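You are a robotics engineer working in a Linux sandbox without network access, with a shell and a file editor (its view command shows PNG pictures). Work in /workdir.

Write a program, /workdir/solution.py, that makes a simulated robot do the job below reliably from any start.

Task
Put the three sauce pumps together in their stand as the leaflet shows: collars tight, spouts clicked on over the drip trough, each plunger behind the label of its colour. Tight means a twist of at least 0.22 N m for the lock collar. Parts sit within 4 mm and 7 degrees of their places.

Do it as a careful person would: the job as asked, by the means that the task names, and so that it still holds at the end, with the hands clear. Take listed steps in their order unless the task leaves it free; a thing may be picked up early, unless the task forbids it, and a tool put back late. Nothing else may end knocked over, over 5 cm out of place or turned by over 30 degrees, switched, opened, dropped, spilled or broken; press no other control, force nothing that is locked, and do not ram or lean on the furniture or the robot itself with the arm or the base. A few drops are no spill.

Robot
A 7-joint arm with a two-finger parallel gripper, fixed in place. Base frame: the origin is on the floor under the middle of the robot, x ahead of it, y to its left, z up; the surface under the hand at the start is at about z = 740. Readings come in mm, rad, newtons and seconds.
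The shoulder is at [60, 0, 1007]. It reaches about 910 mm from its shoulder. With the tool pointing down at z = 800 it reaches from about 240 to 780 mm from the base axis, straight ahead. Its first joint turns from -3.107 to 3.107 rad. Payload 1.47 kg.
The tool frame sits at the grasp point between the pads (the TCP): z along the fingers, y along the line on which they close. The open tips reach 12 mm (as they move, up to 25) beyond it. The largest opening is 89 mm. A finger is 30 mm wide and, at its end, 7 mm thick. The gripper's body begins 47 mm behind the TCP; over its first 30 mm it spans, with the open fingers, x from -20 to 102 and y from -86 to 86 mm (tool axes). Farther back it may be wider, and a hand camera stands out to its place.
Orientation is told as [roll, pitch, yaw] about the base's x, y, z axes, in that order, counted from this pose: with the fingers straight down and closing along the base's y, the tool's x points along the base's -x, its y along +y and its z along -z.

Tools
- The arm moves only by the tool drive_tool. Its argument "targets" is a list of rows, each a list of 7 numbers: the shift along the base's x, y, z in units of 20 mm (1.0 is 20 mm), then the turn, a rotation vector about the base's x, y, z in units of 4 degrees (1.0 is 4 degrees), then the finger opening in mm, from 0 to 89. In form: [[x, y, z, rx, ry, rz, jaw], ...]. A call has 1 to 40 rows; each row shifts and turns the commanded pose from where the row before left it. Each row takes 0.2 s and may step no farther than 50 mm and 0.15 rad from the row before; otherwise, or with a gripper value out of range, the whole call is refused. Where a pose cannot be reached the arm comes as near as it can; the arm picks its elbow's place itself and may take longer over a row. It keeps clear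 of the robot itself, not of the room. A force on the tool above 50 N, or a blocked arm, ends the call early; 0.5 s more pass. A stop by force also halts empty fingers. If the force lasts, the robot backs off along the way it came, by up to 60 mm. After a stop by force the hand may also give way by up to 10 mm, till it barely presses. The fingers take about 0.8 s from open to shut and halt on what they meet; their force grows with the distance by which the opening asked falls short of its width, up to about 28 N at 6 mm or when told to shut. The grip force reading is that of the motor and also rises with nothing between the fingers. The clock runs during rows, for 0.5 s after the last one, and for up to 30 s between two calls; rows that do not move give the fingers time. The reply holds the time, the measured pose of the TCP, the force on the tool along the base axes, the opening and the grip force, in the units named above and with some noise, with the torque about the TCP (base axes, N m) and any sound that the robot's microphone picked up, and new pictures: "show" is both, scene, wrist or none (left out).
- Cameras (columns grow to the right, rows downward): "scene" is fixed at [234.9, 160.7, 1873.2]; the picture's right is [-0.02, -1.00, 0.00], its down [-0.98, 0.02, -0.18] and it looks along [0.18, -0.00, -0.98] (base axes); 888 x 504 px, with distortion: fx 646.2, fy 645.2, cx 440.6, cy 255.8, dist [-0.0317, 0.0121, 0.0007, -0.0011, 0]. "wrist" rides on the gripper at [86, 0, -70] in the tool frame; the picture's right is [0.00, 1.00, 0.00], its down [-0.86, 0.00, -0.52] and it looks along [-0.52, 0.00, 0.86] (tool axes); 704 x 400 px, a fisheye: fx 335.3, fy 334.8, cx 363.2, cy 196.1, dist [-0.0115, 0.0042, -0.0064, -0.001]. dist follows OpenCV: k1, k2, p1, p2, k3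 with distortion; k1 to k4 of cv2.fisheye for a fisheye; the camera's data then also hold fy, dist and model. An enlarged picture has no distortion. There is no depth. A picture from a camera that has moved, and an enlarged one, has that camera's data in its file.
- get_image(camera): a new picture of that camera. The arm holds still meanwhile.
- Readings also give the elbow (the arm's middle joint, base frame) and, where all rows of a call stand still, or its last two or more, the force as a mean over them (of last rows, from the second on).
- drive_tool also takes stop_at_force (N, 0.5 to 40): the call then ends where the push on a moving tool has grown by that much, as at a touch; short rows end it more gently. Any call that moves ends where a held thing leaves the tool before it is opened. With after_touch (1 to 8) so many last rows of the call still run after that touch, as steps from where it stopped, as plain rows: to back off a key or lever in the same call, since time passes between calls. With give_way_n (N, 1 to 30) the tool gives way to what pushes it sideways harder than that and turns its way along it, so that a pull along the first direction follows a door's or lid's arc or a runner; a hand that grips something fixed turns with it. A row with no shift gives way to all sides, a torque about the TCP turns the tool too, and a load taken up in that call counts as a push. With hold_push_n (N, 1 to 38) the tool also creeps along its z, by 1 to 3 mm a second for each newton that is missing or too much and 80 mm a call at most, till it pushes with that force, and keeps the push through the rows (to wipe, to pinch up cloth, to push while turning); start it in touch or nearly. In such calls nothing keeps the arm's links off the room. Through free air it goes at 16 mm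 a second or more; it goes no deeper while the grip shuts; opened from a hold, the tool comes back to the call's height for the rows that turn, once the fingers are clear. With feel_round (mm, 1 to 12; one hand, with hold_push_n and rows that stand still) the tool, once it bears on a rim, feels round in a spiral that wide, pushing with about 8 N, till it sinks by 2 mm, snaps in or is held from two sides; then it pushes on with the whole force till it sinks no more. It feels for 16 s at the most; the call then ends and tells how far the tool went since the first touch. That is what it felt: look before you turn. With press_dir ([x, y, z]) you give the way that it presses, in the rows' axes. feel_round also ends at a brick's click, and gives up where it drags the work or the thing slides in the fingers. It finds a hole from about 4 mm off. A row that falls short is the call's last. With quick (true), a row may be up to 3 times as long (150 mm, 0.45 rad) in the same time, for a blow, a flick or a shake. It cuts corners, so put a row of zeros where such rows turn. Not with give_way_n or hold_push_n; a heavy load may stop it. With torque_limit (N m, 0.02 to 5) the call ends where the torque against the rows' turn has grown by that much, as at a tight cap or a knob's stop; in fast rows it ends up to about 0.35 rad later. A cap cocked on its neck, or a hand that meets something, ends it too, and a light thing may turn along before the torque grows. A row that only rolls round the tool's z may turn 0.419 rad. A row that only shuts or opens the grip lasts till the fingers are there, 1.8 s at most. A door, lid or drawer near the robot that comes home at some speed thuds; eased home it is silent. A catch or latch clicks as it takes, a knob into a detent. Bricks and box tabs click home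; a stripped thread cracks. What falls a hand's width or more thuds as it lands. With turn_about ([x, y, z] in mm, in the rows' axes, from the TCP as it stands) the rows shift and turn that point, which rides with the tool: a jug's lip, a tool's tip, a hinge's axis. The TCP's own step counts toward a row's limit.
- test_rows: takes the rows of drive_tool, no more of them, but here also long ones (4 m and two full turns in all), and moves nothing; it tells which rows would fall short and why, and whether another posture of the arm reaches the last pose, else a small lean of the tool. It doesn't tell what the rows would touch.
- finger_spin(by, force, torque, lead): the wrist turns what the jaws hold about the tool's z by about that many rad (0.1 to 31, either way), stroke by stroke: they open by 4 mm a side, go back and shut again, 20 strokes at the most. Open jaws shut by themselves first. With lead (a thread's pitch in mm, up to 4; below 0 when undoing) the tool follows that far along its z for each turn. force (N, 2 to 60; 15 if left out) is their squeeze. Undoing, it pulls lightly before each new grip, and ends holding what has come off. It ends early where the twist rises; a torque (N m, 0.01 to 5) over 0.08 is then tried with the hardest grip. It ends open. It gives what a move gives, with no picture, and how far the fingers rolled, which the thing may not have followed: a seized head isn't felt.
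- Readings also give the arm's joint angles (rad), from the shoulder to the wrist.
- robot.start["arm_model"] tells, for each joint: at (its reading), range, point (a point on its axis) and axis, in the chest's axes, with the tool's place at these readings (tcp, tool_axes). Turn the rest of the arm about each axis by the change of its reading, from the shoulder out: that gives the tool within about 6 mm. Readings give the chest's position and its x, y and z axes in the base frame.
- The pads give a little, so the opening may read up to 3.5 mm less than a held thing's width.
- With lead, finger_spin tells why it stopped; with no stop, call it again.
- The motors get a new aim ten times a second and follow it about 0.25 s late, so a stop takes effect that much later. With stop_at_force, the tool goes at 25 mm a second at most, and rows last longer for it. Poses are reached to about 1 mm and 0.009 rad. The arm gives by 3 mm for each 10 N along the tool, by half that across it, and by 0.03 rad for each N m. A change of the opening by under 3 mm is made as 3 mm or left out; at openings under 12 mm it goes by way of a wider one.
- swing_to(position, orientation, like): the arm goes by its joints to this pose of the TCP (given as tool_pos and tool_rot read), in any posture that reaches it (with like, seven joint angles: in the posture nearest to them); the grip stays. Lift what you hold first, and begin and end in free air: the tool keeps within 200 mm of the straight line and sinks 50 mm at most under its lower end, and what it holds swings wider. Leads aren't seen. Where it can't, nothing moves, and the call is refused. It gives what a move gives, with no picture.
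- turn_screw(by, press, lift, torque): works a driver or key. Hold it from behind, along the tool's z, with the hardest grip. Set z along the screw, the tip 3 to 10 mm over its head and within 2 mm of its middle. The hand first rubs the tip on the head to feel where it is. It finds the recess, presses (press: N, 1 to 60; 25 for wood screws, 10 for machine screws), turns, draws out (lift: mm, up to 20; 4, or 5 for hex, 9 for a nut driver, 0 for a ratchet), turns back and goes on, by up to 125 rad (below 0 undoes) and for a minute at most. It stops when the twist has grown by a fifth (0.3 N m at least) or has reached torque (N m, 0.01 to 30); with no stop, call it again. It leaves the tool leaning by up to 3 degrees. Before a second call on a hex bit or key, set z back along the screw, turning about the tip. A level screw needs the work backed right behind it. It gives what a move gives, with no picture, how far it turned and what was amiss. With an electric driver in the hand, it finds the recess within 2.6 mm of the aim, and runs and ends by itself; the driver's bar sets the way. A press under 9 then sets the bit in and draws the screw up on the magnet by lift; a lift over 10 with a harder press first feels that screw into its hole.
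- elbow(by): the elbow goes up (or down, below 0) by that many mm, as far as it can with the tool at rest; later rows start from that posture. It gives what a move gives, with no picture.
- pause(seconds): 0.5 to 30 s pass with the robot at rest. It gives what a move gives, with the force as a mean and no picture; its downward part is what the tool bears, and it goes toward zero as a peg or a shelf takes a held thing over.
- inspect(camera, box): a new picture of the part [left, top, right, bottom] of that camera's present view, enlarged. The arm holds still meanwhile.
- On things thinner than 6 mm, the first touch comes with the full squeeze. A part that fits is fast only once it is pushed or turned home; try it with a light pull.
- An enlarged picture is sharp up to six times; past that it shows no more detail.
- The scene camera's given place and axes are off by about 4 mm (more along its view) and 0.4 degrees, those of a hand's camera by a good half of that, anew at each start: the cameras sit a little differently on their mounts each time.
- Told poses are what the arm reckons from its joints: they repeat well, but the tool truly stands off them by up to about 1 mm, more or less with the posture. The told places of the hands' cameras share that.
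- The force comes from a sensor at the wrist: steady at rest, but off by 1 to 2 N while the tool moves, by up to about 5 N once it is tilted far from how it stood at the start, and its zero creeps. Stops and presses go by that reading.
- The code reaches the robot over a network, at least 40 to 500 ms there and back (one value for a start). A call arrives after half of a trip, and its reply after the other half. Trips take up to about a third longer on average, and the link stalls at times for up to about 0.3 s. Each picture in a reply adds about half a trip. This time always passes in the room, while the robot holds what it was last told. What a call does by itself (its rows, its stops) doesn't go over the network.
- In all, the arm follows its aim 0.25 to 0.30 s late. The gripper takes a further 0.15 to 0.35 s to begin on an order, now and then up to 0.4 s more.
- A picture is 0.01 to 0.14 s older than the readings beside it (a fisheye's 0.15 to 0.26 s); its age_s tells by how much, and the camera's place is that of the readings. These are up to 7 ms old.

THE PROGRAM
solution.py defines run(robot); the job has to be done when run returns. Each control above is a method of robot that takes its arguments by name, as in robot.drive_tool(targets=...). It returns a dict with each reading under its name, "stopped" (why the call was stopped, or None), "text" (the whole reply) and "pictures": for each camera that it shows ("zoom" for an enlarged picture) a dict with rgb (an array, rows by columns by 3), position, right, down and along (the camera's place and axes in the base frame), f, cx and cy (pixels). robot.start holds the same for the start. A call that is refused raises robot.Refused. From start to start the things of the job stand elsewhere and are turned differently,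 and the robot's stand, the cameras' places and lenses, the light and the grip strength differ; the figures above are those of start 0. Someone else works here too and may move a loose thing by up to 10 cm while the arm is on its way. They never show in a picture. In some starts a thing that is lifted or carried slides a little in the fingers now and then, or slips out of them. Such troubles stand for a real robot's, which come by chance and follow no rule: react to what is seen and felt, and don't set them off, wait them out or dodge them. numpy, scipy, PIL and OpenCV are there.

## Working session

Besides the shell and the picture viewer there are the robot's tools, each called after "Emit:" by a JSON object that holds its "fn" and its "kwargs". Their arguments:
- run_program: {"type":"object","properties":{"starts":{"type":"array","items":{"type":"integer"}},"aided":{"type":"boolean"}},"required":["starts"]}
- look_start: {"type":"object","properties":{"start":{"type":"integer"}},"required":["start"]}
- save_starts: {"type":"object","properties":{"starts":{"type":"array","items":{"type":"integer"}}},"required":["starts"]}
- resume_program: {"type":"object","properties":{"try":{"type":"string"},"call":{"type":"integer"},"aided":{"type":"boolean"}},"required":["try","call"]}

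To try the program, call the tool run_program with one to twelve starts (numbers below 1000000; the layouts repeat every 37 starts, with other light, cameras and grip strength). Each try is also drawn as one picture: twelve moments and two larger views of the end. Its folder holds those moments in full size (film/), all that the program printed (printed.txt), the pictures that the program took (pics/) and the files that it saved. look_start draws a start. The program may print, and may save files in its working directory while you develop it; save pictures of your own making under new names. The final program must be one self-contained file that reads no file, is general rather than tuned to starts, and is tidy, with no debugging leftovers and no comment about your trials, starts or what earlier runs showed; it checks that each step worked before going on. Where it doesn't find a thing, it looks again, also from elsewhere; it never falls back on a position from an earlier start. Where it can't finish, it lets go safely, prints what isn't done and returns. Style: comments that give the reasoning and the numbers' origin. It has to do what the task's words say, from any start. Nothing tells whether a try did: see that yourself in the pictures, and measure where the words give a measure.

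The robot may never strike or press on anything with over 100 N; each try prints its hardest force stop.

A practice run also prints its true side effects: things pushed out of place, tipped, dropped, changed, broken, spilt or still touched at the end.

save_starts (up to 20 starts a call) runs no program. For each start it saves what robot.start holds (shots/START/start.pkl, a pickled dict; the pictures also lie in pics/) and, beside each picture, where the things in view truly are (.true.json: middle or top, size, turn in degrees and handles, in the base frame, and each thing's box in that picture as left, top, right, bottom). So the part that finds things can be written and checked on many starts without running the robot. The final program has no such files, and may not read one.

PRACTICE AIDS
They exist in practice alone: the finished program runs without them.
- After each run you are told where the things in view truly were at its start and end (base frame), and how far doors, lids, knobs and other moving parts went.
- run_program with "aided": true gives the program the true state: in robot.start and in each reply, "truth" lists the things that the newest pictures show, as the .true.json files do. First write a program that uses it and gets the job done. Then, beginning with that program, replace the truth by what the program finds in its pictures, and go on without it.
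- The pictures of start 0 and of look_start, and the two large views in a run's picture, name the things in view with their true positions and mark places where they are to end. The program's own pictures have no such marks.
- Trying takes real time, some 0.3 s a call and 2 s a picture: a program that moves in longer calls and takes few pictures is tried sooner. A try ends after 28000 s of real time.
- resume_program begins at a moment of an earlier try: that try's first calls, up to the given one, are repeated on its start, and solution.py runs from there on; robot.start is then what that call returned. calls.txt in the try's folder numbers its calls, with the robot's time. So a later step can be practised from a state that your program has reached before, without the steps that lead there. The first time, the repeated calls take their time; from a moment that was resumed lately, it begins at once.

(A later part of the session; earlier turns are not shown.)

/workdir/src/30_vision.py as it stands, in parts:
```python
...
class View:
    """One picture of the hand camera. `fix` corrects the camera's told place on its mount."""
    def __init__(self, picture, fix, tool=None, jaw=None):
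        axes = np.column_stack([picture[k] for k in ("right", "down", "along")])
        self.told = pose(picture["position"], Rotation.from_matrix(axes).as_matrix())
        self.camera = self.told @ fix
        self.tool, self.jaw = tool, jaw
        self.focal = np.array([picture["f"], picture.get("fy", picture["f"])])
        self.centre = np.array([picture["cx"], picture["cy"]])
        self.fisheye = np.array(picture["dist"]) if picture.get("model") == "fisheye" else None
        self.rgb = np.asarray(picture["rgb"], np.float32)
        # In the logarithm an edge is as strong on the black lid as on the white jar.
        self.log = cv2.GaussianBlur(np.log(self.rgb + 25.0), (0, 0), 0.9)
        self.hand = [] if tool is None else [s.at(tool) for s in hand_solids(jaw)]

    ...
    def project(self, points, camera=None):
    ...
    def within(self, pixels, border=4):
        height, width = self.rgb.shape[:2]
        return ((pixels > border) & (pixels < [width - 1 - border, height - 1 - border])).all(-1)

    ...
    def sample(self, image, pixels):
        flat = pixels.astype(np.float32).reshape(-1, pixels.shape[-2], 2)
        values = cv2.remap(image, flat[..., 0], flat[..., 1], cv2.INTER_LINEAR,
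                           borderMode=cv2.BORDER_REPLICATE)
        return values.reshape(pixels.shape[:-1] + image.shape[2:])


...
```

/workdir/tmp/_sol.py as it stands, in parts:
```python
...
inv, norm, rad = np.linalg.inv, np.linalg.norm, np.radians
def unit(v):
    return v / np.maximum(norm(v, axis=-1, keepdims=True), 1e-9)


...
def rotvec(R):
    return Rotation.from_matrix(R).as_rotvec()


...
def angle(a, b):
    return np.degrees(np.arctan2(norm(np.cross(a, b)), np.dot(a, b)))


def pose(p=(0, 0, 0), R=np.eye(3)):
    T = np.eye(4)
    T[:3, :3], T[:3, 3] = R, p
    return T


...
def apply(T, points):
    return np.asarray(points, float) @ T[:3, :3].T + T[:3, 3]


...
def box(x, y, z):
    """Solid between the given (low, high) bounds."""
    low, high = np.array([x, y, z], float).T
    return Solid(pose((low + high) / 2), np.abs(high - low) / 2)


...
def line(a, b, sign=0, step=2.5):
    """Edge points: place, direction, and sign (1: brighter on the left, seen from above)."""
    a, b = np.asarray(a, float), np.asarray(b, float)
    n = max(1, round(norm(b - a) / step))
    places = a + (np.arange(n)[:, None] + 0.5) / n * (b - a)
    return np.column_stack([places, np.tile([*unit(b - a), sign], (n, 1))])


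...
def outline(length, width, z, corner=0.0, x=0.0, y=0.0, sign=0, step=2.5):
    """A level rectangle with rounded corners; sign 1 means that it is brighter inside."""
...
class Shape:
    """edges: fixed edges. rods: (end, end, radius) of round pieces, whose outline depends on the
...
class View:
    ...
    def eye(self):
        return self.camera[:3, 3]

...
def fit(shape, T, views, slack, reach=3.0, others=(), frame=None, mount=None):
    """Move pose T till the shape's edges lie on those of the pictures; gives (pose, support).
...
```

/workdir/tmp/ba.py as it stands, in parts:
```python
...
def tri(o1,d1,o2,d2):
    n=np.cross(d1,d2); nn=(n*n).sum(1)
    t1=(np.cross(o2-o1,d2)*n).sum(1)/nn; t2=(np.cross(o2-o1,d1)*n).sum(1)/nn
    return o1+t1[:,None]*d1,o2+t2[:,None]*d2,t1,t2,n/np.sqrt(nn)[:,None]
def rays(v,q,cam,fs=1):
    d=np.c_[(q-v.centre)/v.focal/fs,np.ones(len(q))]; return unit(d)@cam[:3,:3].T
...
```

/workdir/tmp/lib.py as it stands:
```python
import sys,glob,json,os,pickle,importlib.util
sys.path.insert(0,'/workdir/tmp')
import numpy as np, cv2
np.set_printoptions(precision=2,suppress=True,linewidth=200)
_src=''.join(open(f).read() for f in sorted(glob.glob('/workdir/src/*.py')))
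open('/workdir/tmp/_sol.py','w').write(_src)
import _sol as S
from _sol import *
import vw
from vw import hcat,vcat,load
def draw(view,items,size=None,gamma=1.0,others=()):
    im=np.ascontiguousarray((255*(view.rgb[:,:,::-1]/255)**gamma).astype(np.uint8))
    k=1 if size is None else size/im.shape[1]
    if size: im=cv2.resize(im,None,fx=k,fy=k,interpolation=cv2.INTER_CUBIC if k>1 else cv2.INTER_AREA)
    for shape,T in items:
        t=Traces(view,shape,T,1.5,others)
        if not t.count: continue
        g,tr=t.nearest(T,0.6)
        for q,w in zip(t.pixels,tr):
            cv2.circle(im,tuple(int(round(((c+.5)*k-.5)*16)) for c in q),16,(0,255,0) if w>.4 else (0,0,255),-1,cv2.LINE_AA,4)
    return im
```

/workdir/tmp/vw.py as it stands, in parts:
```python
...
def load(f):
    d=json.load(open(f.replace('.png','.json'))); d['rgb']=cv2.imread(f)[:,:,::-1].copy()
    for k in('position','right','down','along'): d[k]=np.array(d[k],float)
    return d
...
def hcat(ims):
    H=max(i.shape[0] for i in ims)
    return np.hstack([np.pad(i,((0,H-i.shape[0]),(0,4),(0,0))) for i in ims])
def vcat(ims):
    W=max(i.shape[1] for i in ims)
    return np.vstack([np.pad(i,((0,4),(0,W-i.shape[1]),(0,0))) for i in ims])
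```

```bash
cd /workdir; sed -i 's/self.centre = np.array(\[picture\["cx"\], picture\["cy"\]\])/self.centre = np.array([picture["cx"], picture["cy"]]) - 0.5    # to pixel centres/' src/30_vision.py
cat >> tmp/lib.py <<'E'
def rect(views,T,u,v,ur,vr,s,tick=10,gamma=1,o=(0,0,0)):
    """mean rectified picture in the frame T"""
    ims=[];us=np.arange(ur[0],ur[1],1/s); vs=np.arange(vr[1],vr[0],-1/s)
    P=apply(T,np.array(o,float)+us[None,:,None]*np.array(u,float)+vs[:,None,None]*np.array(v,float))
    acc=0;n=1e-6
    for w in views:
        q=w.project(P); m=w.within(q)[...,None]; acc=acc+m*w.sample(w.rgb,q); n=n+m
    im=np.ascontiguousarray((255*np.clip(acc/n/255,0,1)**gamma).astype(np.uint8)[:,:,::-1])
    ov=im.copy()
    tu=range(int(np.ceil(ur[0]/tick))*tick,int(ur[1])+1,tick); tv=range(int(np.ceil(vr[0]/tick))*tick,int(vr[1])+1,tick)
    for t in tu: x=int(round((t-ur[0])*s)); cv2.line(ov,(x,0),(x,im.shape[0]),(0,255,255),1)
    for t in tv: y=int(round((vr[1]-t)*s)); cv2.line(ov,(0,y),(im.shape[1],y),(0,255,255),1)
    im=cv2.addWeighted(im,.7,ov,.3,0)
    for t in tu: cv2.putText(im,str(t),(int((t-ur[0])*s)+1,12),0,.38,(0,0,255),1)
    for t in tv: cv2.putText(im,str(t),(0,int((vr[1]-t)*s)-2),0,.38,(0,0,255),1)
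    return im
def section(views,T,a,b,zs,out=(0,0,0),width=6,mn=.25):
    """edges crossing the line a-b (xy): for each, position along the line and height where the views agree"""
    a,b=np.array([*a,0.]),np.array([*b,0.]); L=norm(b-a); u=(b-a)/L; n=np.cross(Z,u)
    s=np.arange(0,L,.1); zs=np.arange(*zs,.25); acc=0;cnt=1e-6
    for w in views:
        P=a+s[None,:,None]*u+zs[:,None,None]*Z
        qs=[w.project(apply(T,P+k*n)) for k in np.linspace(-width/2,width/2,7)]
        pr=np.mean([w.sample(w.log,q) for q in qs],0); sc=w.focal[0]/norm(apply(T,a)-w.eye)
        g=norm(np.gradient(cv2.GaussianBlur(pr,(0,0),1.5,sigmaY=.01),axis=1),axis=-1)*10/sc; m=w.within(qs[3])
        acc=acc+m*g/(g+.06); cnt=cnt+m
    E=acc/cnt
    from scipy.ndimage import maximum_filter
    pk=(E==maximum_filter(E,(17,9)))&(E>mn)
    ax=np.argmax(np.abs(u))
    return sorted((round(float(a[ax]+s[j]*u[ax]),1),float(zs[i]),round(float(E[i,j]),2)) for i,j in zip(*np.nonzero(pk)))
E
cat > tmp/cal.py <<'E'
from lib import *
D='runs/009_start9/pics/%03d_zoom.png'
fix=np.load('tmp/fix9.npy')
V=lambda n:View(load(D%n),fix)
views=[V(n) for n in (7,12,17,22,27,32,35,39,43,46,50)]
T=pose((440,-25,740))
print('x at y=88',section(views,T,(-120,64),(120,64),(0,45),width=4,mn=.42))
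print('x at y=0',section(views,T,(-120,-32),(120,-32),(0,45),width=3,mn=.42))
print('y at labels',section(views,T,(-35,-150),(-35,150),(33,42),width=7,mn=.5))
print('y at pockets',section(views,T,(35,-150),(35,150),(0,45),width=30,mn=.42))
print('y at trough',section(views,T,(-87,-150),(-87,150),(0,25),width=20,mn=.35))
a=rect(views[5:10],T,-Y,X,(-150,0),(-120,120),3.7,o=(0,0,38))
b=rect([views[8]],T,-Y,X,(-145,-85),(-120,-45),11,o=(0,0,10),tick=5)
c=rect([views[6]],T,-Y,X,(-140,-40),(50,120),7,o=(0,0,38),tick=5)
cv2.imwrite('tmp/m1.png',hcat([a,b,c]))
E
python3 tmp/cal.py
```

```text
x at y=88 [(-116.7, 1.75, 0.61), (-114.9, 8.25, 0.68), (-114.5, 0.75, 0.69), (-113.5, 10.5, 0.72), (-112.9, 10.75, 0.72), (-112.5, 3.0, 0.57), (-110.4, 7.75, 0.71), (-109.7, 8.75, 0.67), (-109.3, 15.25, 0.67), (-108.5, 7.0, 0.81), (-108.1, 10.5, 0.84), (-107.6, 17.25, 0.82), (-107.1, 12.25, 0.76), (-106.3, 9.75, 0.78), (-106.2, 19.5, 0.69), (-105.9, 13.75, 0.84), (-105.3, 19.25, 0.73), (-105.3, 32.75, 0.44), (-104.8, 37.5, 0.45), (-100.8, 19.0, 0.47), (-99.5, 20.75, 0.47), (-98.6, 26.25, 0.46), (-97.8, 27.25, 0.47), (-95.8, 29.75, 0.46), (-93.6, 32.75, 0.45), (-92.5, 34.0, 0.44), (-90.3, 35.75, 0.43), (-89.0, 37.5, 0.44), (-87.3, 39.5, 0.43), (-63.8, 10.0, 0.84), (-63.5, 4.75, 0.73), (-62.9, 22.25, 0.44), (-62.2, 13.0, 0.84), (-61.8, 8.0, 0.73), (-61.1, 15.25, 0.71), (-61.0, 0.0, 0.51), (-60.5, 15.25, 0.71), (-60.3, 0.0, 0.47), (-59.6, 0.5, 0.47), (-58.5, 20.5, 0.5), (-57.2, 19.5, 0.45), (-56.2, 23.75, 0.45), (-55.9, 21.5, 0.45), (-54.3, 24.25, 0.47), (-53.4, 26.5, 0.46), (-51.8, 28.75, 0.48), (-51.5, 35.0, 0.46), (-51.0, 30.0, 0.49), (-48.5, 35.5, 0.45), (-47.9, 4.25, 0.45), (-47.4, 5.75, 0.44), (-46.8, 44.5, 0.52), (-46.2, 41.0, 0.52), (-46.1, 16.0, 0.42), (-45.6, 37.0, 0.5), (-45.5, 20.0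, 0.43), (-45.1, 8.75, 0.5), (-44.5, 5.5, 0.5), (-44.0, 34.5, 0.67), (-43.5, 44.75, 0.46), (-43.2, 20.5, 0.65), (-43.1, 35.75, 0.69), (-42.0, 12.5, 0.59), (-41.6, 38.0, 0.82), (-40.9, 4.25, 0.49), (-40.8, 13.75, 0.58), (-40.8, 32.5, 0.48), (-40.7, 40.75, 0.82), (-40.2, 15.25, 0.59), (-40.0, 28.25, 0.58), (-39.3, 9.25, 0.45), (-38.5, 19.0, 0.65), (-37.9, 24.75, 0.57), (-36.6, 29.0, 0.43), (-36.5, 44.75, 0.49), (-35.9, 22.5, 0.43), (-35.9, 40.5, 0.63), (-35.5, 0.75, 0.5), (-34.7, 33.25, 0.59), (-33.9, 29.0, 0.5), (-33.6, 0.0, 0.44), (-33.2, 43.75, 0.51), (-33.0, 24.75, 0.56), (-32.7, 40.25, 0.58), (-32.3, 26.0, 0.53), (-31.7, 44.75, 0.58), (-31.4, 38.0, 0.76), (-30.8, 27.75, 0.53), (-30.5, 40.0, 0.8), (-29.8, 30.0, 0.59), (-29.4, 41.0, 0.79), (-28.5, 44.75, 0.79), (-27.8, 22.0, 0.44), (-27.5, 33.0, 0.7), (-27.0, 25.25, 0.44), (-26.4, 35.75, 0.71), (-26.1, 13.0, 0.47), (-25.8, 25.0, 0.44), (-25.2, 17.5, 0.52), (-24.7, 28.75, 0.46), (-24.5, 19.25, 0.52), (-23.7, 10.25, 0.49), (-23.4, 22.75, 0.48), (-23.1, 12.5, 0.49), (-21.6, 15.25, 0.46), (92.6, 21.5, 0.44), (93.4, 19.0, 0.46), (95.8, 10.5, 0.48), (95.9, 16.0, 0.42), (96.0, 34.75, 0.78), (97.4, 4.5, 0.56), (97.7, 41.75, 0.59), (98.9, 39.0, 0.74), (99.2, 23.5, 0.53), (99.2, 30.5, 0.52), (111.4, 39.25, 0.69), (112.7, 20.0, 0.46), (114.0, 10.25, 0.42), (115.6, 33.75, 0.44)]
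x at y=0 [(-116.8, 1.75, 0.59), (-116.0, 2.75, 0.58), (-114.9, 4.25, 0.62), (-114.8, 0.5, 0.65), (-114.0, 5.25, 0.63), (-113.6, 1.75, 0.65), (-113.4, 10.75, 0.79), (-111.6, 4.5, 0.55), (-110.4, 8.0, 0.67), (-109.9, 8.75, 0.67), (-109.7, 15.25, 0.66), (-109.0, 15.75, 0.65), (-108.0, 7.5, 0.71), (-107.9, 17.75, 0.78), (-107.7, 11.5, 0.78), (-107.2, 24.25, 0.45), (-106.6, 19.25, 0.75), (-106.5, 32.25, 0.48), (-106.4, 13.0, 0.77), (-106.1, 19.75, 0.74), (-104.9, 31.75, 0.45), (-104.7, 35.75, 0.46), (-102.5, 23.25, 0.46), (-67.4, 1.5, 0.44), (-63.6, 12.25, 0.79), (-63.1, 5.5, 0.63), (-62.9, 11.25, 0.79), (-62.9, 23.75, 0.46), (-62.2, 13.0, 0.81), (-61.8, 8.5, 0.66), (-61.1, 0.0, 0.49), (-60.5, 16.0, 0.6), (-47.6, 44.75, 0.52), (-46.5, 44.5, 0.54), (-45.9, 1.25, 0.43), (-45.6, 38.0, 0.55), (-44.4, 33.25, 0.7), (-44.0, 44.75, 0.47), (-43.7, 24.25, 0.53), (-42.9, 21.5, 0.57), (-42.2, 29.5, 0.43), (-41.6, 39.25, 0.83), (-41.2, 10.5, 0.6), (-41.2, 31.0, 0.44), (-40.3, 2.0, 0.5), (-39.9, 25.25, 0.56), (-39.6, 14.25, 0.54), (-38.9, 23.5, 0.54), (-38.6, 7.5, 0.48), (-37.9, 18.25, 0.63), (-36.8, 20.25, 0.51), (-35.8, 18.0, 0.44), (-35.7, 23.75, 0.5), (-35.6, 3.75, 0.51), (-34.6, 20.25, 0.48), (-34.6, 25.5, 0.45), (-33.5, 24.5, 0.5), (-30.6, 40.25, 0.83), (-28.8, 42.25, 0.84), (-28.5, 32.5, 0.72), (-27.5, 28.0, 0.45), (-27.5, 34.5, 0.65), (-26.8, 44.75, 0.55), (-26.6, 24.25, 0.5), (-25.9, 37.75, 0.56), (-24.5, 29.5, 0.43), (-22.4, 4.25, 0.43), (95.8, 28.75, 0.5), (96.0, 38.5, 0.68), (96.8, 43.75, 0.66), (97.4, 33.75, 0.52), (97.7, 2.25, 0.45), (98.8, 40.0, 0.78), (99.3, 24.5, 0.51), (100.3, 21.25, 0.43), (111.1, 40.0, 0.69), (113.3, 19.25, 0.46), (114.4, 10.25, 0.44)]
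y at labels [(-136.0, 41.0, 0.63), (-135.4, 41.5, 0.61), (-128.9, 41.25, 0.7), (-109.3, 41.0, 0.86), (-108.1, 41.75, 0.75), (-107.4, 35.25, 0.63), (-106.8, 33.0, 0.61), (-106.6, 36.25, 0.65), (-105.5, 33.75, 0.62), (-104.9, 41.0, 0.8), (-104.7, 38.0, 0.79), (-104.2, 35.25, 0.72), (-103.5, 40.75, 0.84), (-102.9, 35.0, 0.7), (-102.3, 33.0, 0.71), (-102.3, 37.25, 0.71), (-102.0, 40.75, 0.78), (-101.7, 33.5, 0.7), (-100.9, 40.75, 0.68), (-100.2, 34.25, 0.68), (-99.8, 40.75, 0.65), (-98.9, 35.75, 0.74), (-98.8, 41.0, 0.6), (-98.2, 33.0, 0.73), (-98.1, 36.75, 0.72), (-96.8, 38.0, 0.76), (-95.8, 35.5, 0.76), (-95.1, 38.25, 0.75), (-94.5, 34.25, 0.73), (-94.3, 40.75, 0.8), (-94.0, 37.5, 0.78), (-92.7, 40.75, 0.78), (-91.5, 40.5, 0.69), (-91.3, 33.5, 0.6), (-90.0, 35.25, 0.65), (-87.7, 37.75, 0.78), (-86.8, 34.5, 0.72), (-86.6, 40.75, 0.81), (-85.5, 40.75, 0.77), (-85.1, 34.5, 0.7), (-84.9, 40.75, 0.77), (-83.7, 40.5, 0.7), (-82.5, 35.5, 0.7), (-80.6, 37.5, 0.8), (-79.5, 34.25, 0.72), (-79.5, 40.75, 0.85), (-78.1, 41.0, 0.81), (-77.7, 34.25, 0.71), (-75.1, 37.0, 0.67), (-73.5, 38.75, 0.81), (-72.9, 40.5, 0.8), (-53.6, 40.5, 0.75), (-39.4, 40.25, 0.74), (-24.7, 40.75, 0.77), (-22.1, 35.25, 0.6), (-21.3, 33.5, 0.64), (-20.3, 35.5, 0.64), (-20.1, 40.5, 0.8), (-19.5, 38.75, 0.8), (-18.9, 40.75, 0.81), (-17.9, 38.5, 0.76), (-17.3, 40.75, 0.75), (-15.6, 36.75, 0.7), (-13.8, 33.25, 0.64), (-13.6, 37.5, 0.68), (-13.0, 40.25, 0.8), (-12.3, 38.75, 0.79), (-11.8, 40.75, 0.8), (-9.4, 34.0, 0.67), (-8.0, 36.75, 0.61), (-7.1, 36.75, 0.59), (-6.1, 34.25, 0.64), (-5.0, 40.75, 0.66), (-4.5, 36.5, 0.57), (-3.0, 36.25, 0.73), (-2.6, 40.25, 0.82), (-2.0, 33.25, 0.63), (-1.3, 34.25, 0.66), (-1.1, 40.5, 0.82), (0.8, 37.75, 0.64), (1.6, 36.75, 0.64), (1.9, 40.5, 0.76), (3.3, 33.0, 0.57), (5.3, 37.5, 0.63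), (5.4, 34.25, 0.69), (6.6, 33.0, 0.72), (6.7, 40.75, 0.77), (7.4, 39.0, 0.76), (8.3, 37.5, 0.81), (8.4, 40.0, 0.8), (9.0, 39.25, 0.8), (9.5, 41.5, 0.81), (9.6, 38.75, 0.78), (10.1, 34.75, 0.7), (12.5, 36.5, 0.81), (12.7, 40.0, 0.78), (13.0, 35.0, 0.81), (13.3, 39.0, 0.82), (14.0, 40.75, 0.81), (14.2, 33.75, 0.74), (14.2, 37.75, 0.83), (15.1, 41.25, 0.82), (15.9, 40.0, 0.8), (16.5, 41.5, 0.77), (17.4, 35.25, 0.67), (18.1, 33.75, 0.7), (20.2, 35.25, 0.73), (22.2, 40.5, 0.83), (36.6, 40.0, 0.8), (50.8, 40.25, 0.81), (65.5, 40.0, 0.79), (66.9, 33.25, 0.53), (68.0, 41.75, 0.58), (68.4, 36.0, 0.63), (69.3, 39.75, 0.78), (69.9, 35.25, 0.72), (70.5, 34.0, 0.75), (70.9, 39.75, 0.83), (71.4, 37.25, 0.83), (71.6, 41.0, 0.82), (72.2, 40.0, 0.81), (72.9, 37.5, 0.8), (73.1, 41.5, 0.8), (73.9, 40.0, 0.83), (75.4, 34.5, 0.71), (76.2, 33.25, 0.73), (76.5, 39.75, 0.83), (77.2, 36.25, 0.83), (77.3, 41.75, 0.76), (78.0, 35.25, 0.82), (78.6, 37.5, 0.84), (78.6, 41.0, 0.8), (79.3, 40.0, 0.8), (80.0, 36.25, 0.79), (80.1, 41.5, 0.8), (80.8, 40.25, 0.83), (82.6, 34.5, 0.67), (83.4, 33.5, 0.7), (83.5, 39.75, 0.83), (84.3, 36.25, 0.8), (84.4, 41.25, 0.8), (85.1, 40.0, 0.85), (85.2, 34.75, 0.76), (85.8, 37.25, 0.81), (88.4, 33.5, 0.58), (89.8, 34.75, 0.53), (90.6, 39.5, 0.74), (91.3, 41.75, 0.77), (92.2, 40.0, 0.81), (92.9, 33.0, 0.56), (93.8, 35.5, 0.63), (95.1, 39.5, 0.84), (95.8, 41.5, 0.81), (96.1, 36.25, 0.79), (96.7, 40.0, 0.84), (99.1, 35.25, 0.67), (99.5, 40.0, 0.74), (101.9, 34.25, 0.52), (103.9, 41.25, 0.77), (104.4, 35.25, 0.71), (104.8, 39.75, 0.86), (105.3, 34.0, 0.7), (105.8, 36.75, 0.77), (106.4, 40.25, 0.75), (108.5, 36.0, 0.7), (110.4, 39.75, 0.8), (111.0, 41.5, 0.83), (111.3, 33.0, 0.73), (111.8, 35.25, 0.74), (112.0, 40.0, 0.87), (126.7, 39.5, 0.81), (133.6, 38.75, 0.75)]
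y at pockets [(-141.6, 44.75, 0.42), (-141.4, 41.75, 0.42), (-140.9, 15.0, 0.46), (-140.3, 42.25, 0.43), (-139.5, 15.25, 0.43), (-135.3, 42.5, 0.63), (-135.0, 20.75, 0.54), (-134.7, 13.5, 0.43), (-134.6, 10.75, 0.42), (-134.2, 1.25, 0.46), (-129.2, 26.75, 0.45), (-128.0, 28.5, 0.45), (-123.0, 41.0, 0.78), (-122.1, 33.0, 0.55), (-120.6, 13.5, 0.51), (-120.3, 10.0, 0.54), (-120.1, 36.25, 0.72), (-119.9, 6.5, 0.48), (-119.6, 0.25, 0.47), (-118.3, 16.75, 0.54), (-117.7, 11.0, 0.47), (-116.3, 0.0, 0.51), (-107.6, 14.25, 0.59), (-103.4, 26.5, 0.46), (-102.0, 30.25, 0.43), (-100.7, 32.25, 0.43), (-99.2, 37.5, 0.43), (-79.8, 44.75, 0.44), (-73.3, 21.5, 0.44), (-71.0, 6.25, 0.59), (-69.0, 6.25, 0.57), (-66.5, 12.75, 0.55), (-65.1, 20.25, 0.44), (-64.4, 13.25, 0.49), (-64.2, 24.5, 0.45), (-63.6, 26.75, 0.45), (-63.4, 17.0, 0.54), (-62.0, 36.5, 0.56), (-60.9, 33.25, 0.46), (-59.9, 44.75, 0.63), (-59.1, 40.5, 0.73), (-54.7, 27.0, 0.46), (-54.1, 8.5, 0.47), (-53.4, 0.0, 0.45), (-51.7, 3.0, 0.42), (-50.9, 14.25, 0.65), (-48.5, 7.5, 0.42), (-46.7, 40.25, 0.67), (-46.1, 41.5, 0.66), (-45.6, 40.0, 0.66), (-41.9, 27.25, 0.44), (-41.2, 28.5, 0.43), (-36.1, 15.0, 0.44), (-35.2, 28.25, 0.43), (-33.5, 40.25, 0.82), (-33.4, 4.25, 0.46), (-33.3, 8.0, 0.46), (-32.9, 3.0, 0.46), (-31.7, 3.5, 0.49), (-30.4, 35.75, 0.69), (-29.7, 44.75, 0.46), (-28.9, 29.25, 0.57), (-27.0, 24.0, 0.44), (-20.0, 8.25, 0.43), (-18.9, 9.5, 0.47), (0.2, 44.75, 0.46), (16.8, 29.5, 0.42), (17.5, 28.0, 0.43), (19.0, 11.5, 0.68), (20.7, 6.75, 0.47), (21.7, 21.0, 0.5), (22.7, 5.5, 0.44), (22.8, 23.5, 0.48), (26.2, 27.5, 0.48), (26.8, 29.5, 0.48), (28.1, 35.25, 0.56), (29.4, 3.25, 0.44), (30.3, 41.0, 0.85), (30.4, 5.75, 0.42), (31.0, 39.25, 0.83), (32.0, 29.25, 0.53), (32.6, 43.5, 0.42), (33.7, 14.5, 0.56), (33.8, 11.5, 0.55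), (35.5, 0.25, 0.53), (36.6, 22.25, 0.42), (37.3, 21.0, 0.42), (38.8, 28.0, 0.46), (39.6, 26.75, 0.45), (43.3, 39.25, 0.66), (44.3, 39.25, 0.68), (46.0, 7.5, 0.47), (47.7, 14.0, 0.71), (48.4, 13.75, 0.69), (49.3, 2.75, 0.67), (51.2, 0.0, 0.53), (51.2, 9.0, 0.49), (52.5, 27.75, 0.42), (55.0, 22.25, 0.45), (55.8, 2.5, 0.47), (56.7, 39.25, 0.73), (58.3, 31.25, 0.58), (59.1, 26.75, 0.51), (59.6, 35.25, 0.66), (61.3, 15.5, 0.6), (61.6, 24.25, 0.51), (62.4, 20.5, 0.54), (62.5, 13.75, 0.53), (63.2, 10.75, 0.51), (64.7, 10.5, 0.53), (65.4, 7.5, 0.55), (65.5, 0.25, 0.51), (110.3, 11.5, 0.7), (114.6, 1.25, 0.49), (115.5, 38.25, 0.43), (117.6, 2.75, 0.54), (118.1, 34.5, 0.57), (118.3, 7.75, 0.48), (118.5, 12.5, 0.48), (119.1, 42.25, 0.52), (119.9, 30.0, 0.49), (120.6, 32.5, 0.47), (121.0, 39.25, 0.71), (126.8, 26.0, 0.46), (133.7, 38.75, 0.79), (134.0, 44.75, 0.46), (137.9, 30.25, 0.53), (138.1, 35.25, 0.47), (138.7, 28.75, 0.54), (138.8, 13.75, 0.46), (138.9, 34.25, 0.5), (139.1, 40.25, 0.45)]
y at trough [(-144.4, 0.0, 0.53), (-144.0, 7.25, 0.54), (-143.6, 0.25, 0.54), (-141.7, 8.25, 0.61), (-141.6, 3.0, 0.38), (-140.9, 10.75, 0.65), (-140.6, 0.25, 0.44), (-136.7, 1.0, 0.42), (-135.2, 16.75, 0.36), (-134.1, 7.5, 0.48), (-133.9, 24.25, 0.36), (-133.0, 5.0, 0.61), (-132.8, 19.0, 0.36), (-132.4, 8.25, 0.63), (-132.3, 1.5, 0.54), (-131.8, 20.0, 0.37), (-130.3, 11.5, 0.69), (-130.2, 21.5, 0.43), (-129.8, 4.25, 0.66), (-129.5, 8.5, 0.61), (-129.2, 4.75, 0.67), (-129.2, 15.75, 0.59), (-128.8, 21.5, 0.46), (-128.5, 6.5, 0.66), (-128.5, 12.25, 0.61), (-128.0, 23.75, 0.43), (-127.7, 17.5, 0.55), (-127.4, 14.25, 0.58), (-126.8, 19.0, 0.51), (-126.5, 24.25, 0.5), (-126.2, 11.25, 0.63), (-126.1, 15.75, 0.61), (-125.6, 24.75, 0.53), (-125.4, 15.75, 0.59), (-124.1, 14.0, 0.58), (-121.8, 23.75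, 0.39), (-120.6, 21.0, 0.46), (-117.2, 24.75, 0.4), (120.2, 18.5, 0.48), (122.5, 24.75, 0.49), (123.2, 24.75, 0.54), (124.0, 19.5, 0.49), (124.2, 14.0, 0.7), (124.4, 10.0, 0.75), (125.3, 17.75, 0.54), (125.3, 23.0, 0.57), (125.5, 8.25, 0.72), (126.3, 21.75, 0.58), (127.1, 6.75, 0.67), (127.2, 10.5, 0.75), (127.8, 2.75, 0.64), (128.2, 9.25, 0.72), (128.9, 19.25, 0.36), (129.2, 7.75, 0.64), (130.0, 4.25, 0.67), (131.4, 6.25, 0.48), (131.4, 16.75, 0.43), (133.9, 0.0, 0.42), (137.2, 0.0, 0.41), (137.8, 9.5, 0.71), (139.7, 0.0, 0.47), (140.3, 7.0, 0.52), (142.1, 0.0, 0.45), (142.1, 5.0, 0.53)]
```

View /workdir/tmp/m1.png

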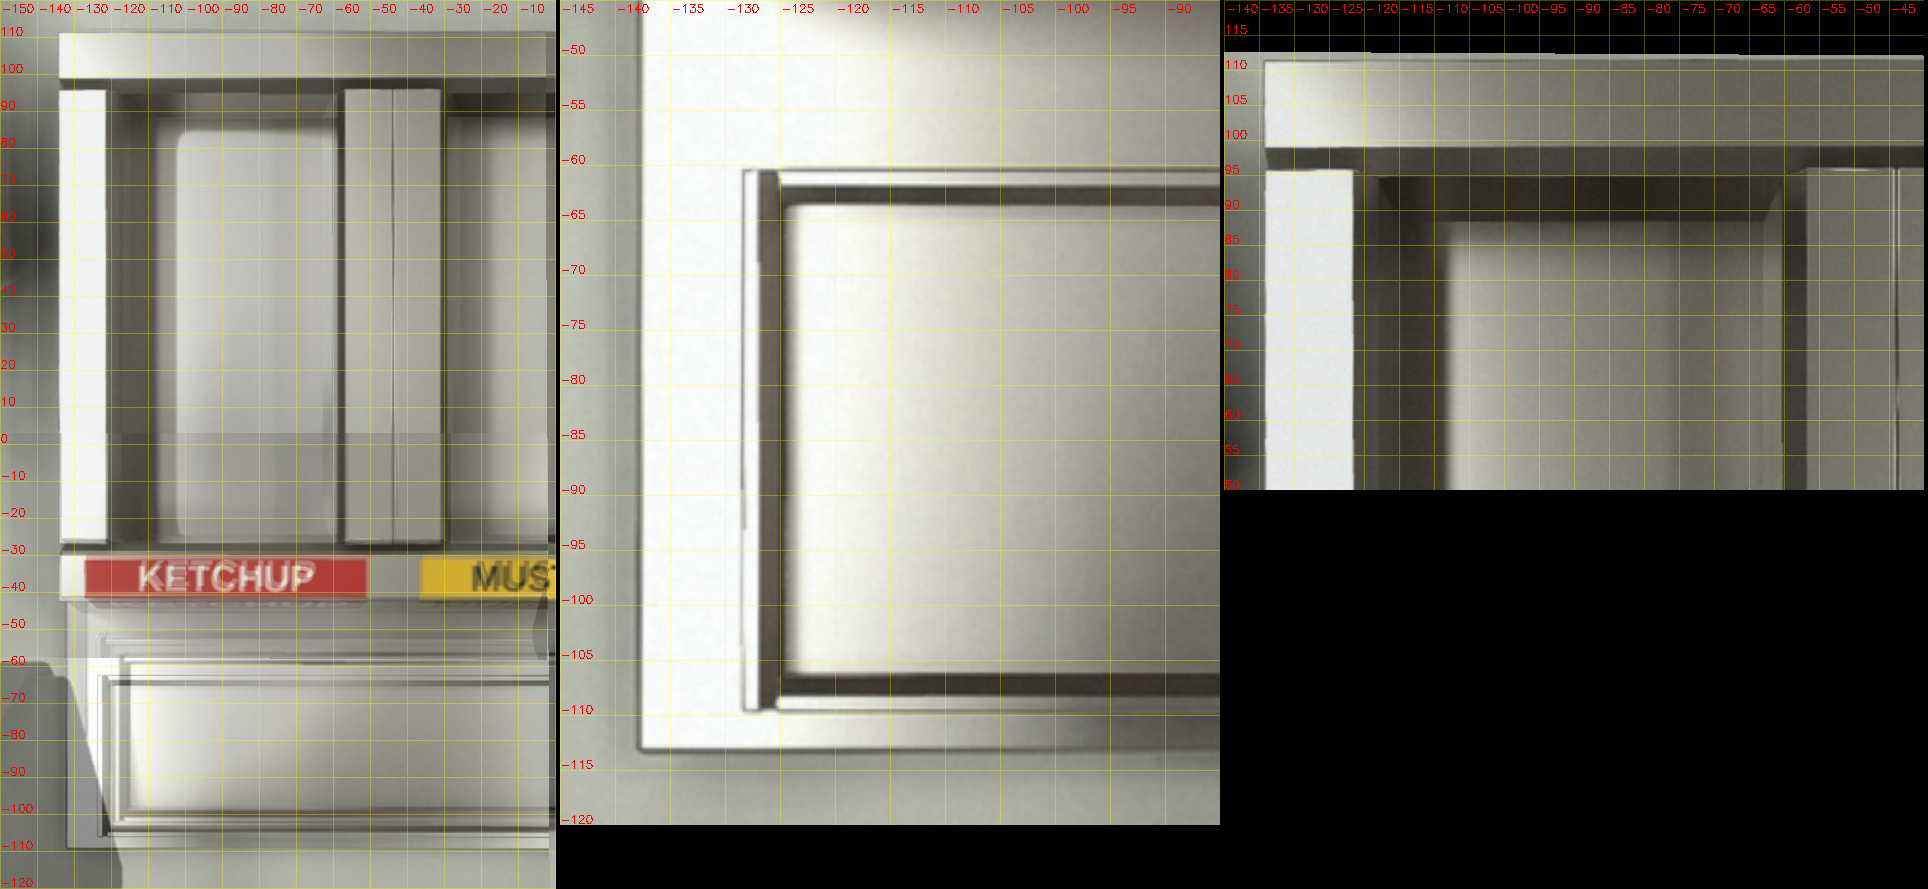

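```bash
cd /workdir; cat > tmp/cal.py <<'E'
from lib import *
D='runs/009_start9/pics/%03d_zoom.png'
fix=np.load('tmp/fix9.npy')
V=lambda n:View(load(D%n),fix)
st=Shape('st',[box((-41.5,111.5),(-134.5,134.5),(0,38))],[outline(11,76,38,x=-35.5,y=k*90) for k in(-1,0,1)]+[outline(153,269,38,x=35)]+[outline(129.4,64.4,38,x=35,y=k*90) for k in(-1,0,1)])
for ns in ((7,12,17,22,27),(7,12,17,22,27,32),(7,17,27,32),(7,12,17,22,27,32,35,39,43,46,50)):
    views=[V(n) for n in ns]
    T2,s=fit(st,pose((440,-25,740)),views,[3,3,3,1,1,2],mount=[3,3,3,.4,.4,.4])
    fix2=inv(views[0].told)@views[0].camera
    print(T2[:3,3],np.degrees(rotvec(T2[:3,:3])),round(s,2),fix2[:3,3],np.degrees(rotvec(fix2[:3,:3])))
fix=fix2; np.save('tmp/fix9b.npy',fix)
for n in (7,12,17,22,27,32,35,39,43,46,50):
    T,s=fit(st,T2,[V(n)],[3,3,3,.05,.05,2]); print(n,T[:3,3],np.degrees(rotvec(T[:3,:3]))[2].round(2),round(s,2))
lid=Shape('lid',[box((-62,62),(-30,30),(8,16))],[outline(122.5,58.5,16,7)])
T,s=fit(lid,pose((355,285,748)),[V(66)],[3,3,3,.1,.1,2]); print(T[:3,3])
a=rect([V(66)],T,-Y,X,(-35,35),(-66,66),6.5,o=(0,0,16),gamma=.6,tick=5)
b=rect([V(66)],T,-Y,X,(-20,20),(0,42),10,o=(0,0,27),gamma=.6,tick=5)
c=rect([V(66)],T,-Y,X,(-20,20),(-52,-28),10,o=(0,0,25),gamma=.6,tick=5)
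d=rect([V(117)],pose((552,-296,748)),-Y,X,(-20,20),(-20,20),10,o=(0,0,129),tick=5)
e=rect([V(110)],pose((317,-296,748)),-Y,X,(-26,26),(-26,26),8,o=(0,0,16),tick=5)
f=rect([V(107)],pose((409,-296,748)),-Y,X,(-16,16),(-50,52),8,o=(0,0,29),tick=5)
g=rect([V(81)],pose((505,284,748)),-Y,X,(-35,0),(-66,66),6.5,o=(0,0,110),tick=5)
cv2.imwrite('tmp/m1.png',hcat([a,vcat([b,c]),vcat([d,e]),f,g]))
E
python3 tmp/cal.py
```

```text
[439.56 -26.17 740.23] [-0.17 -0.25  0.08] 0.8 [ 0.13 -0.02  1.11] [ 0.14 -0.07 -0.04]
[439.55 -26.15 740.81] [-0.16 -0.24  0.31] 0.81 [-0.52  0.01  0.8 ] [ 0.09  0.05 -0.24]
[439.55 -26.15 740.87] [-0.19 -0.25  0.33] 0.83 [-0.48 -0.03  0.79] [ 0.08  0.04 -0.27]
[439.51 -26.13 741.68] [-0.17 -0.12 -0.02] 0.78 [ 0.72  1.19 -0.12] [ 0.22 -0.17  0.01]
7 [439.35 -26.08 741.53] 0.04 0.85
12 [439.8  -25.96 741.21] -0.09 0.76
17 [439.71 -26.09 741.74] 0.04 0.86
22 [439.57 -26.47 741.08] 0.02 0.77
27 [439.47 -26.13 742.23] -0.04 0.86
32 [439.05 -26.04 742.18] 0.03 0.84
35 [439.82 -26.   741.32] 0.09 0.87
39 [438.95 -26.2  741.56] 0.13 0.88
43 [439.38 -26.73 742.91] -0.05 0.92
46 [439.63 -27.36 742.1 ] -0.19 0.91
50 [439.89 -26.97 742.52] -0.04 0.87
[354.58 284.59 750.5 ]
```

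View /workdir/tmp/m1.png

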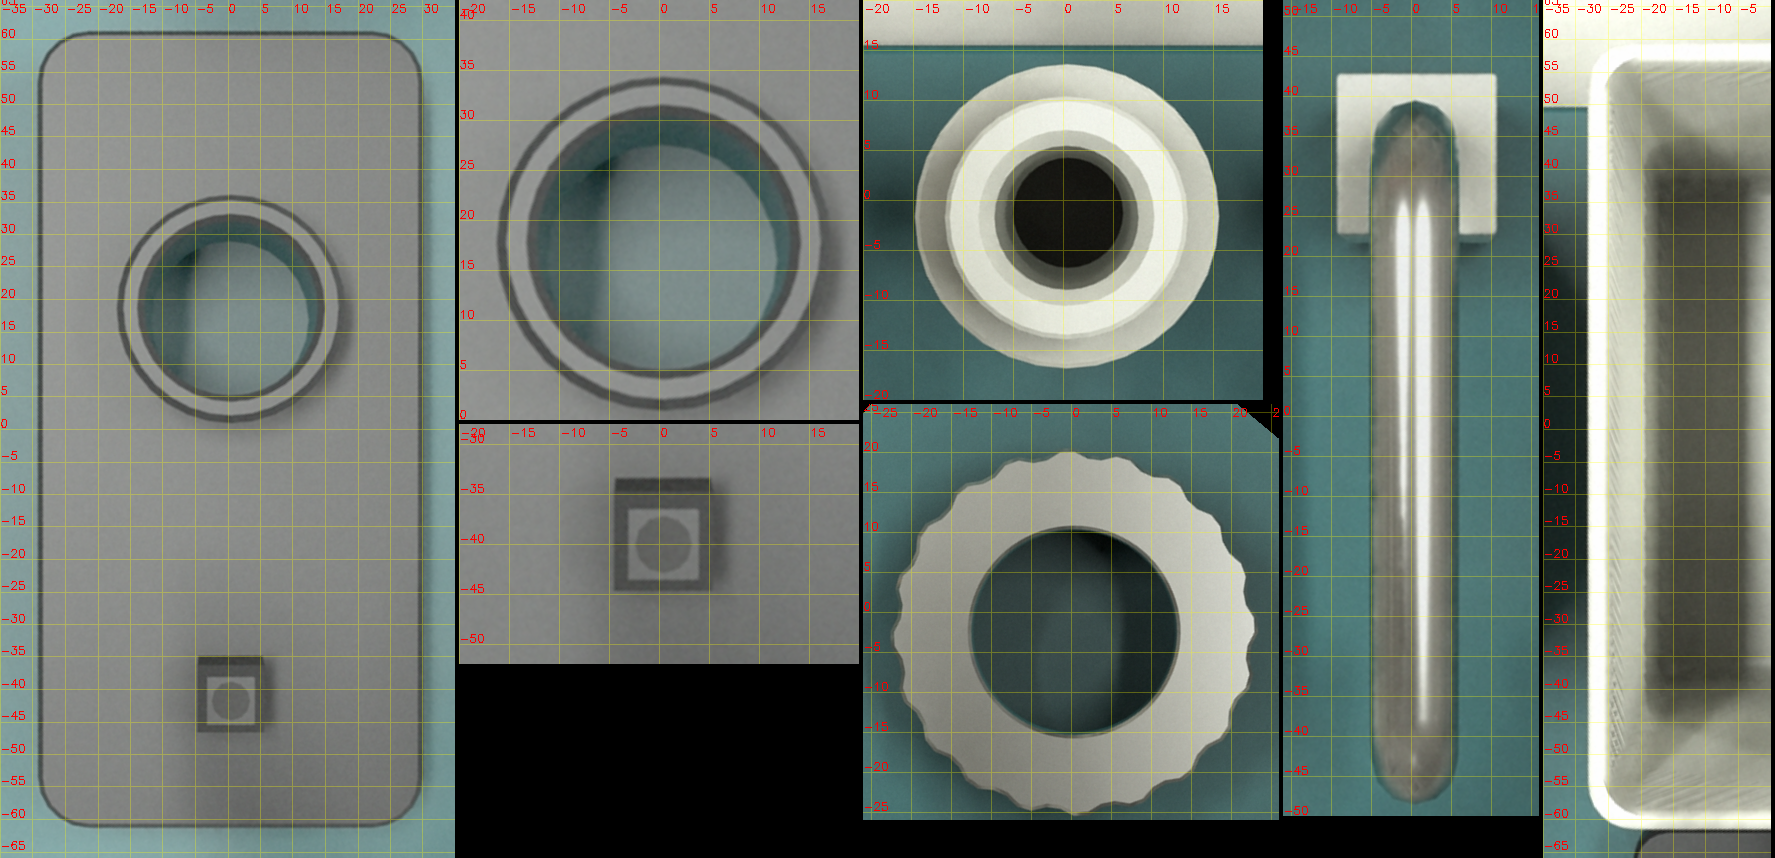

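```bash
cd /workdir; cat > tmp/cal.py <<'E'
from lib import *
from ba import tri,rays
D='runs/009_start9/pics/%03d_zoom.png'
fix=np.load('tmp/fix9.npy')
V=lambda n:View(load(D%n),fix)
def T2(n1,q1,n2,q2):
    a,b=V(n1),V(n2); k=704/480
    p,q,*_=tri(a.eye,rays(a,np.array([q1])*k,a.camera),b.eye,rays(b,np.array([q2])*k,b.camera)); print(p[0],q[0]); return (p+q)[0]/2
tl=T2(90,(81,147),95,(136,128)); bl=T2(90,(127,354),95,(131,299))
T2(90,(95,175),95,(141,158))
T2(100,(266,356),123,(176,150))
v=unit(tl-bl); print(norm(tl-bl),angle(v,Z))
u=unit(np.array([0,-1.,0])); v=unit(v-u*(u@v))
a=rect([V(90)],pose(bl),u,v,(-20,440),(-20,320),1.6,tick=20)
b=rect([V(100)],pose((-50,-150,0)),-Y,X,(340,640),(520,900),1.4,tick=20,o=(0,0,860))
fix0=np.eye(4)
w=View(load('runs/006_start0/pics/008_zoom.png'),fix0)
c=rect([w],pose(),-Y,X,(30,320),(320,640),2.1,tick=20,o=(0,0,748))
cv2.imwrite('tmp/m1.png',hcat([a,b,c]))
E
python3 tmp/cal.py
```

```text
[ 780.7   146.6  1009.54] [ 780.43  146.41 1009.04]
[641.9  158.76 708.14] [638.27 158.46 707.08]
[762.81 135.88 985.58] [757.96 132.17 977.87]
[ 515.31 -539.16  745.81] [ 515.2  -534.86  745.58]
333.0052893911888 25.050326062805553
```

View /workdir/tmp/m1.png

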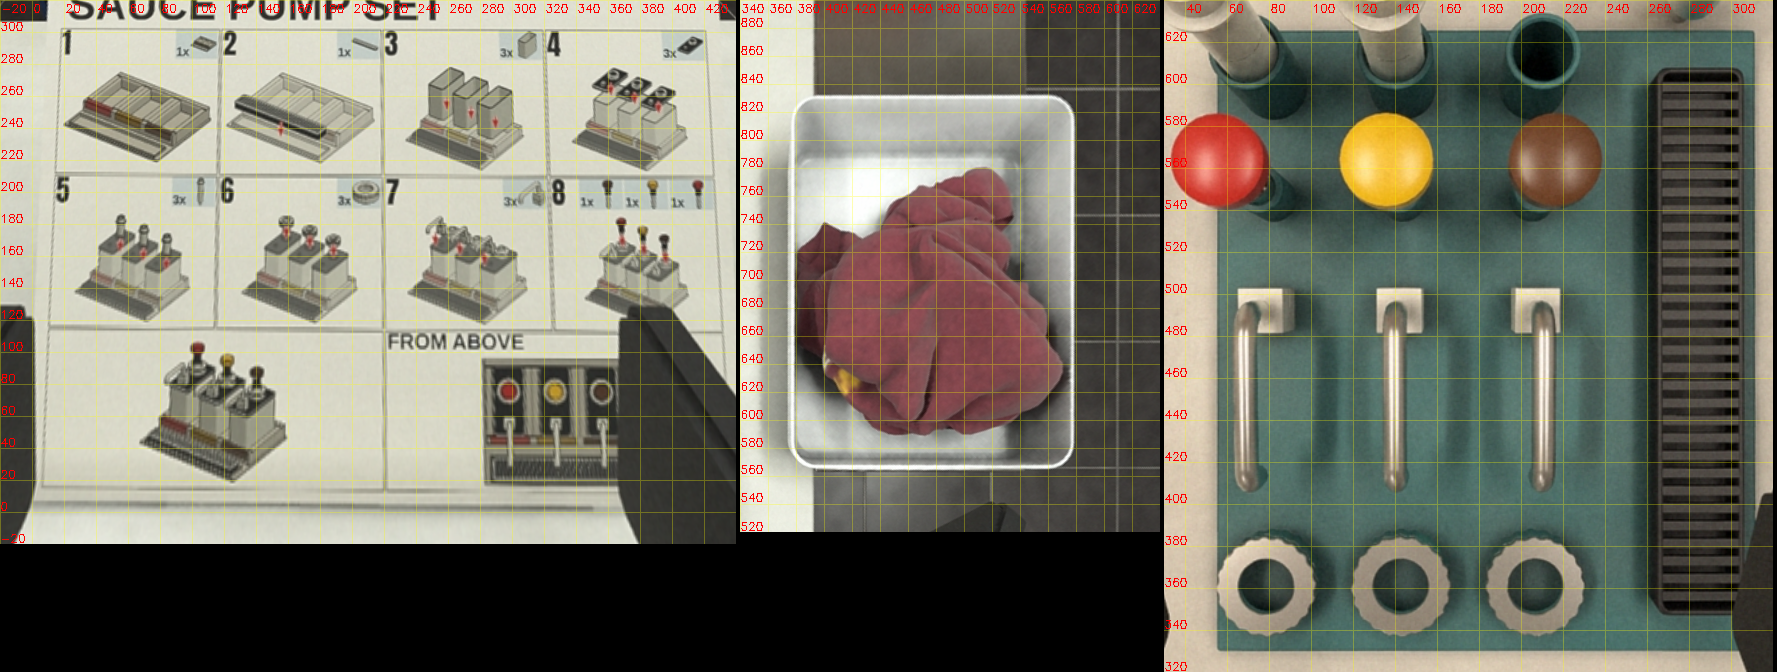

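```bash
cd /workdir; cat > tmp/cal.py <<'E'
from lib import *
from ba import tri,rays
D='runs/009_start9/pics/%03d_zoom.png'
fix=np.load('tmp/fix9.npy')
V=lambda n:View(load(D%n),fix)
a,b=V(90),V(95)
sift=cv2.SIFT_create(enable_precise_upscale=True); F=[sift.detectAndCompute(cv2.cvtColor(v.rgb.astype(np.uint8),cv2.COLOR_RGB2GRAY),None) for v in (a,b)]
m=[x for x,y in cv2.BFMatcher().knnMatch(F[0][1],F[1][1],k=2) if x.distance<.75*y.distance]
qa=np.array([F[0][0][x.queryIdx].pt for x in m]); qb=np.array([F[1][0][x.trainIdx].pt for x in m])
p,q,t1,t2,_=tri(a.eye,rays(a,qa,a.camera),b.eye,rays(b,qb,b.camera)); P=(p+q)/2
P=P[(norm(p-q,axis=1)<2)&(P[:,0]>600)&(P[:,0]<820)&(P[:,2]>745)]
for it in range(4):
    c=P.mean(0); n=np.linalg.svd(P-c)[2][2]; d=(P-c)@n; P=P[np.abs(d)<max(1,2*d.std())]
n=n*np.sign(n[2]); print(len(P),c,n,'lean',90-angle(n,Z))
u=unit(np.cross(n,Z)); u*=-np.sign(u[1]); v=np.cross(n,u); v*=np.sign(v[2]); o=c+v*(740-c[2])/v[2]; print(o,u,v)
im=rect([a],pose(o),u,v,(-260,240),(-20,320),2,tick=20)
for z in (820,840,860,880,900):
    pass
b1=rect([V(100),V(123)],pose((-50,-150,0)),-Y,X,(340,640),(520,900),1.4,tick=20,o=(0,0,850))
b2=rect([V(100),V(123)],pose((-50,-150,0)),-Y,X,(340,640),(520,900),1.4,tick=20,o=(0,0,830))
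cv2.imwrite('tmp/m1.png',hcat([im,b1,b2]))
E
python3 tmp/cal.py
```

```text
287 [732.69 -45.24 919.37] [-0.87  0.01  0.5 ] lean 29.980325817059082
[629.23 -43.75 740.  ] [-0.01 -1.    0.  ] [ 0.5  -0.01  0.87]
```

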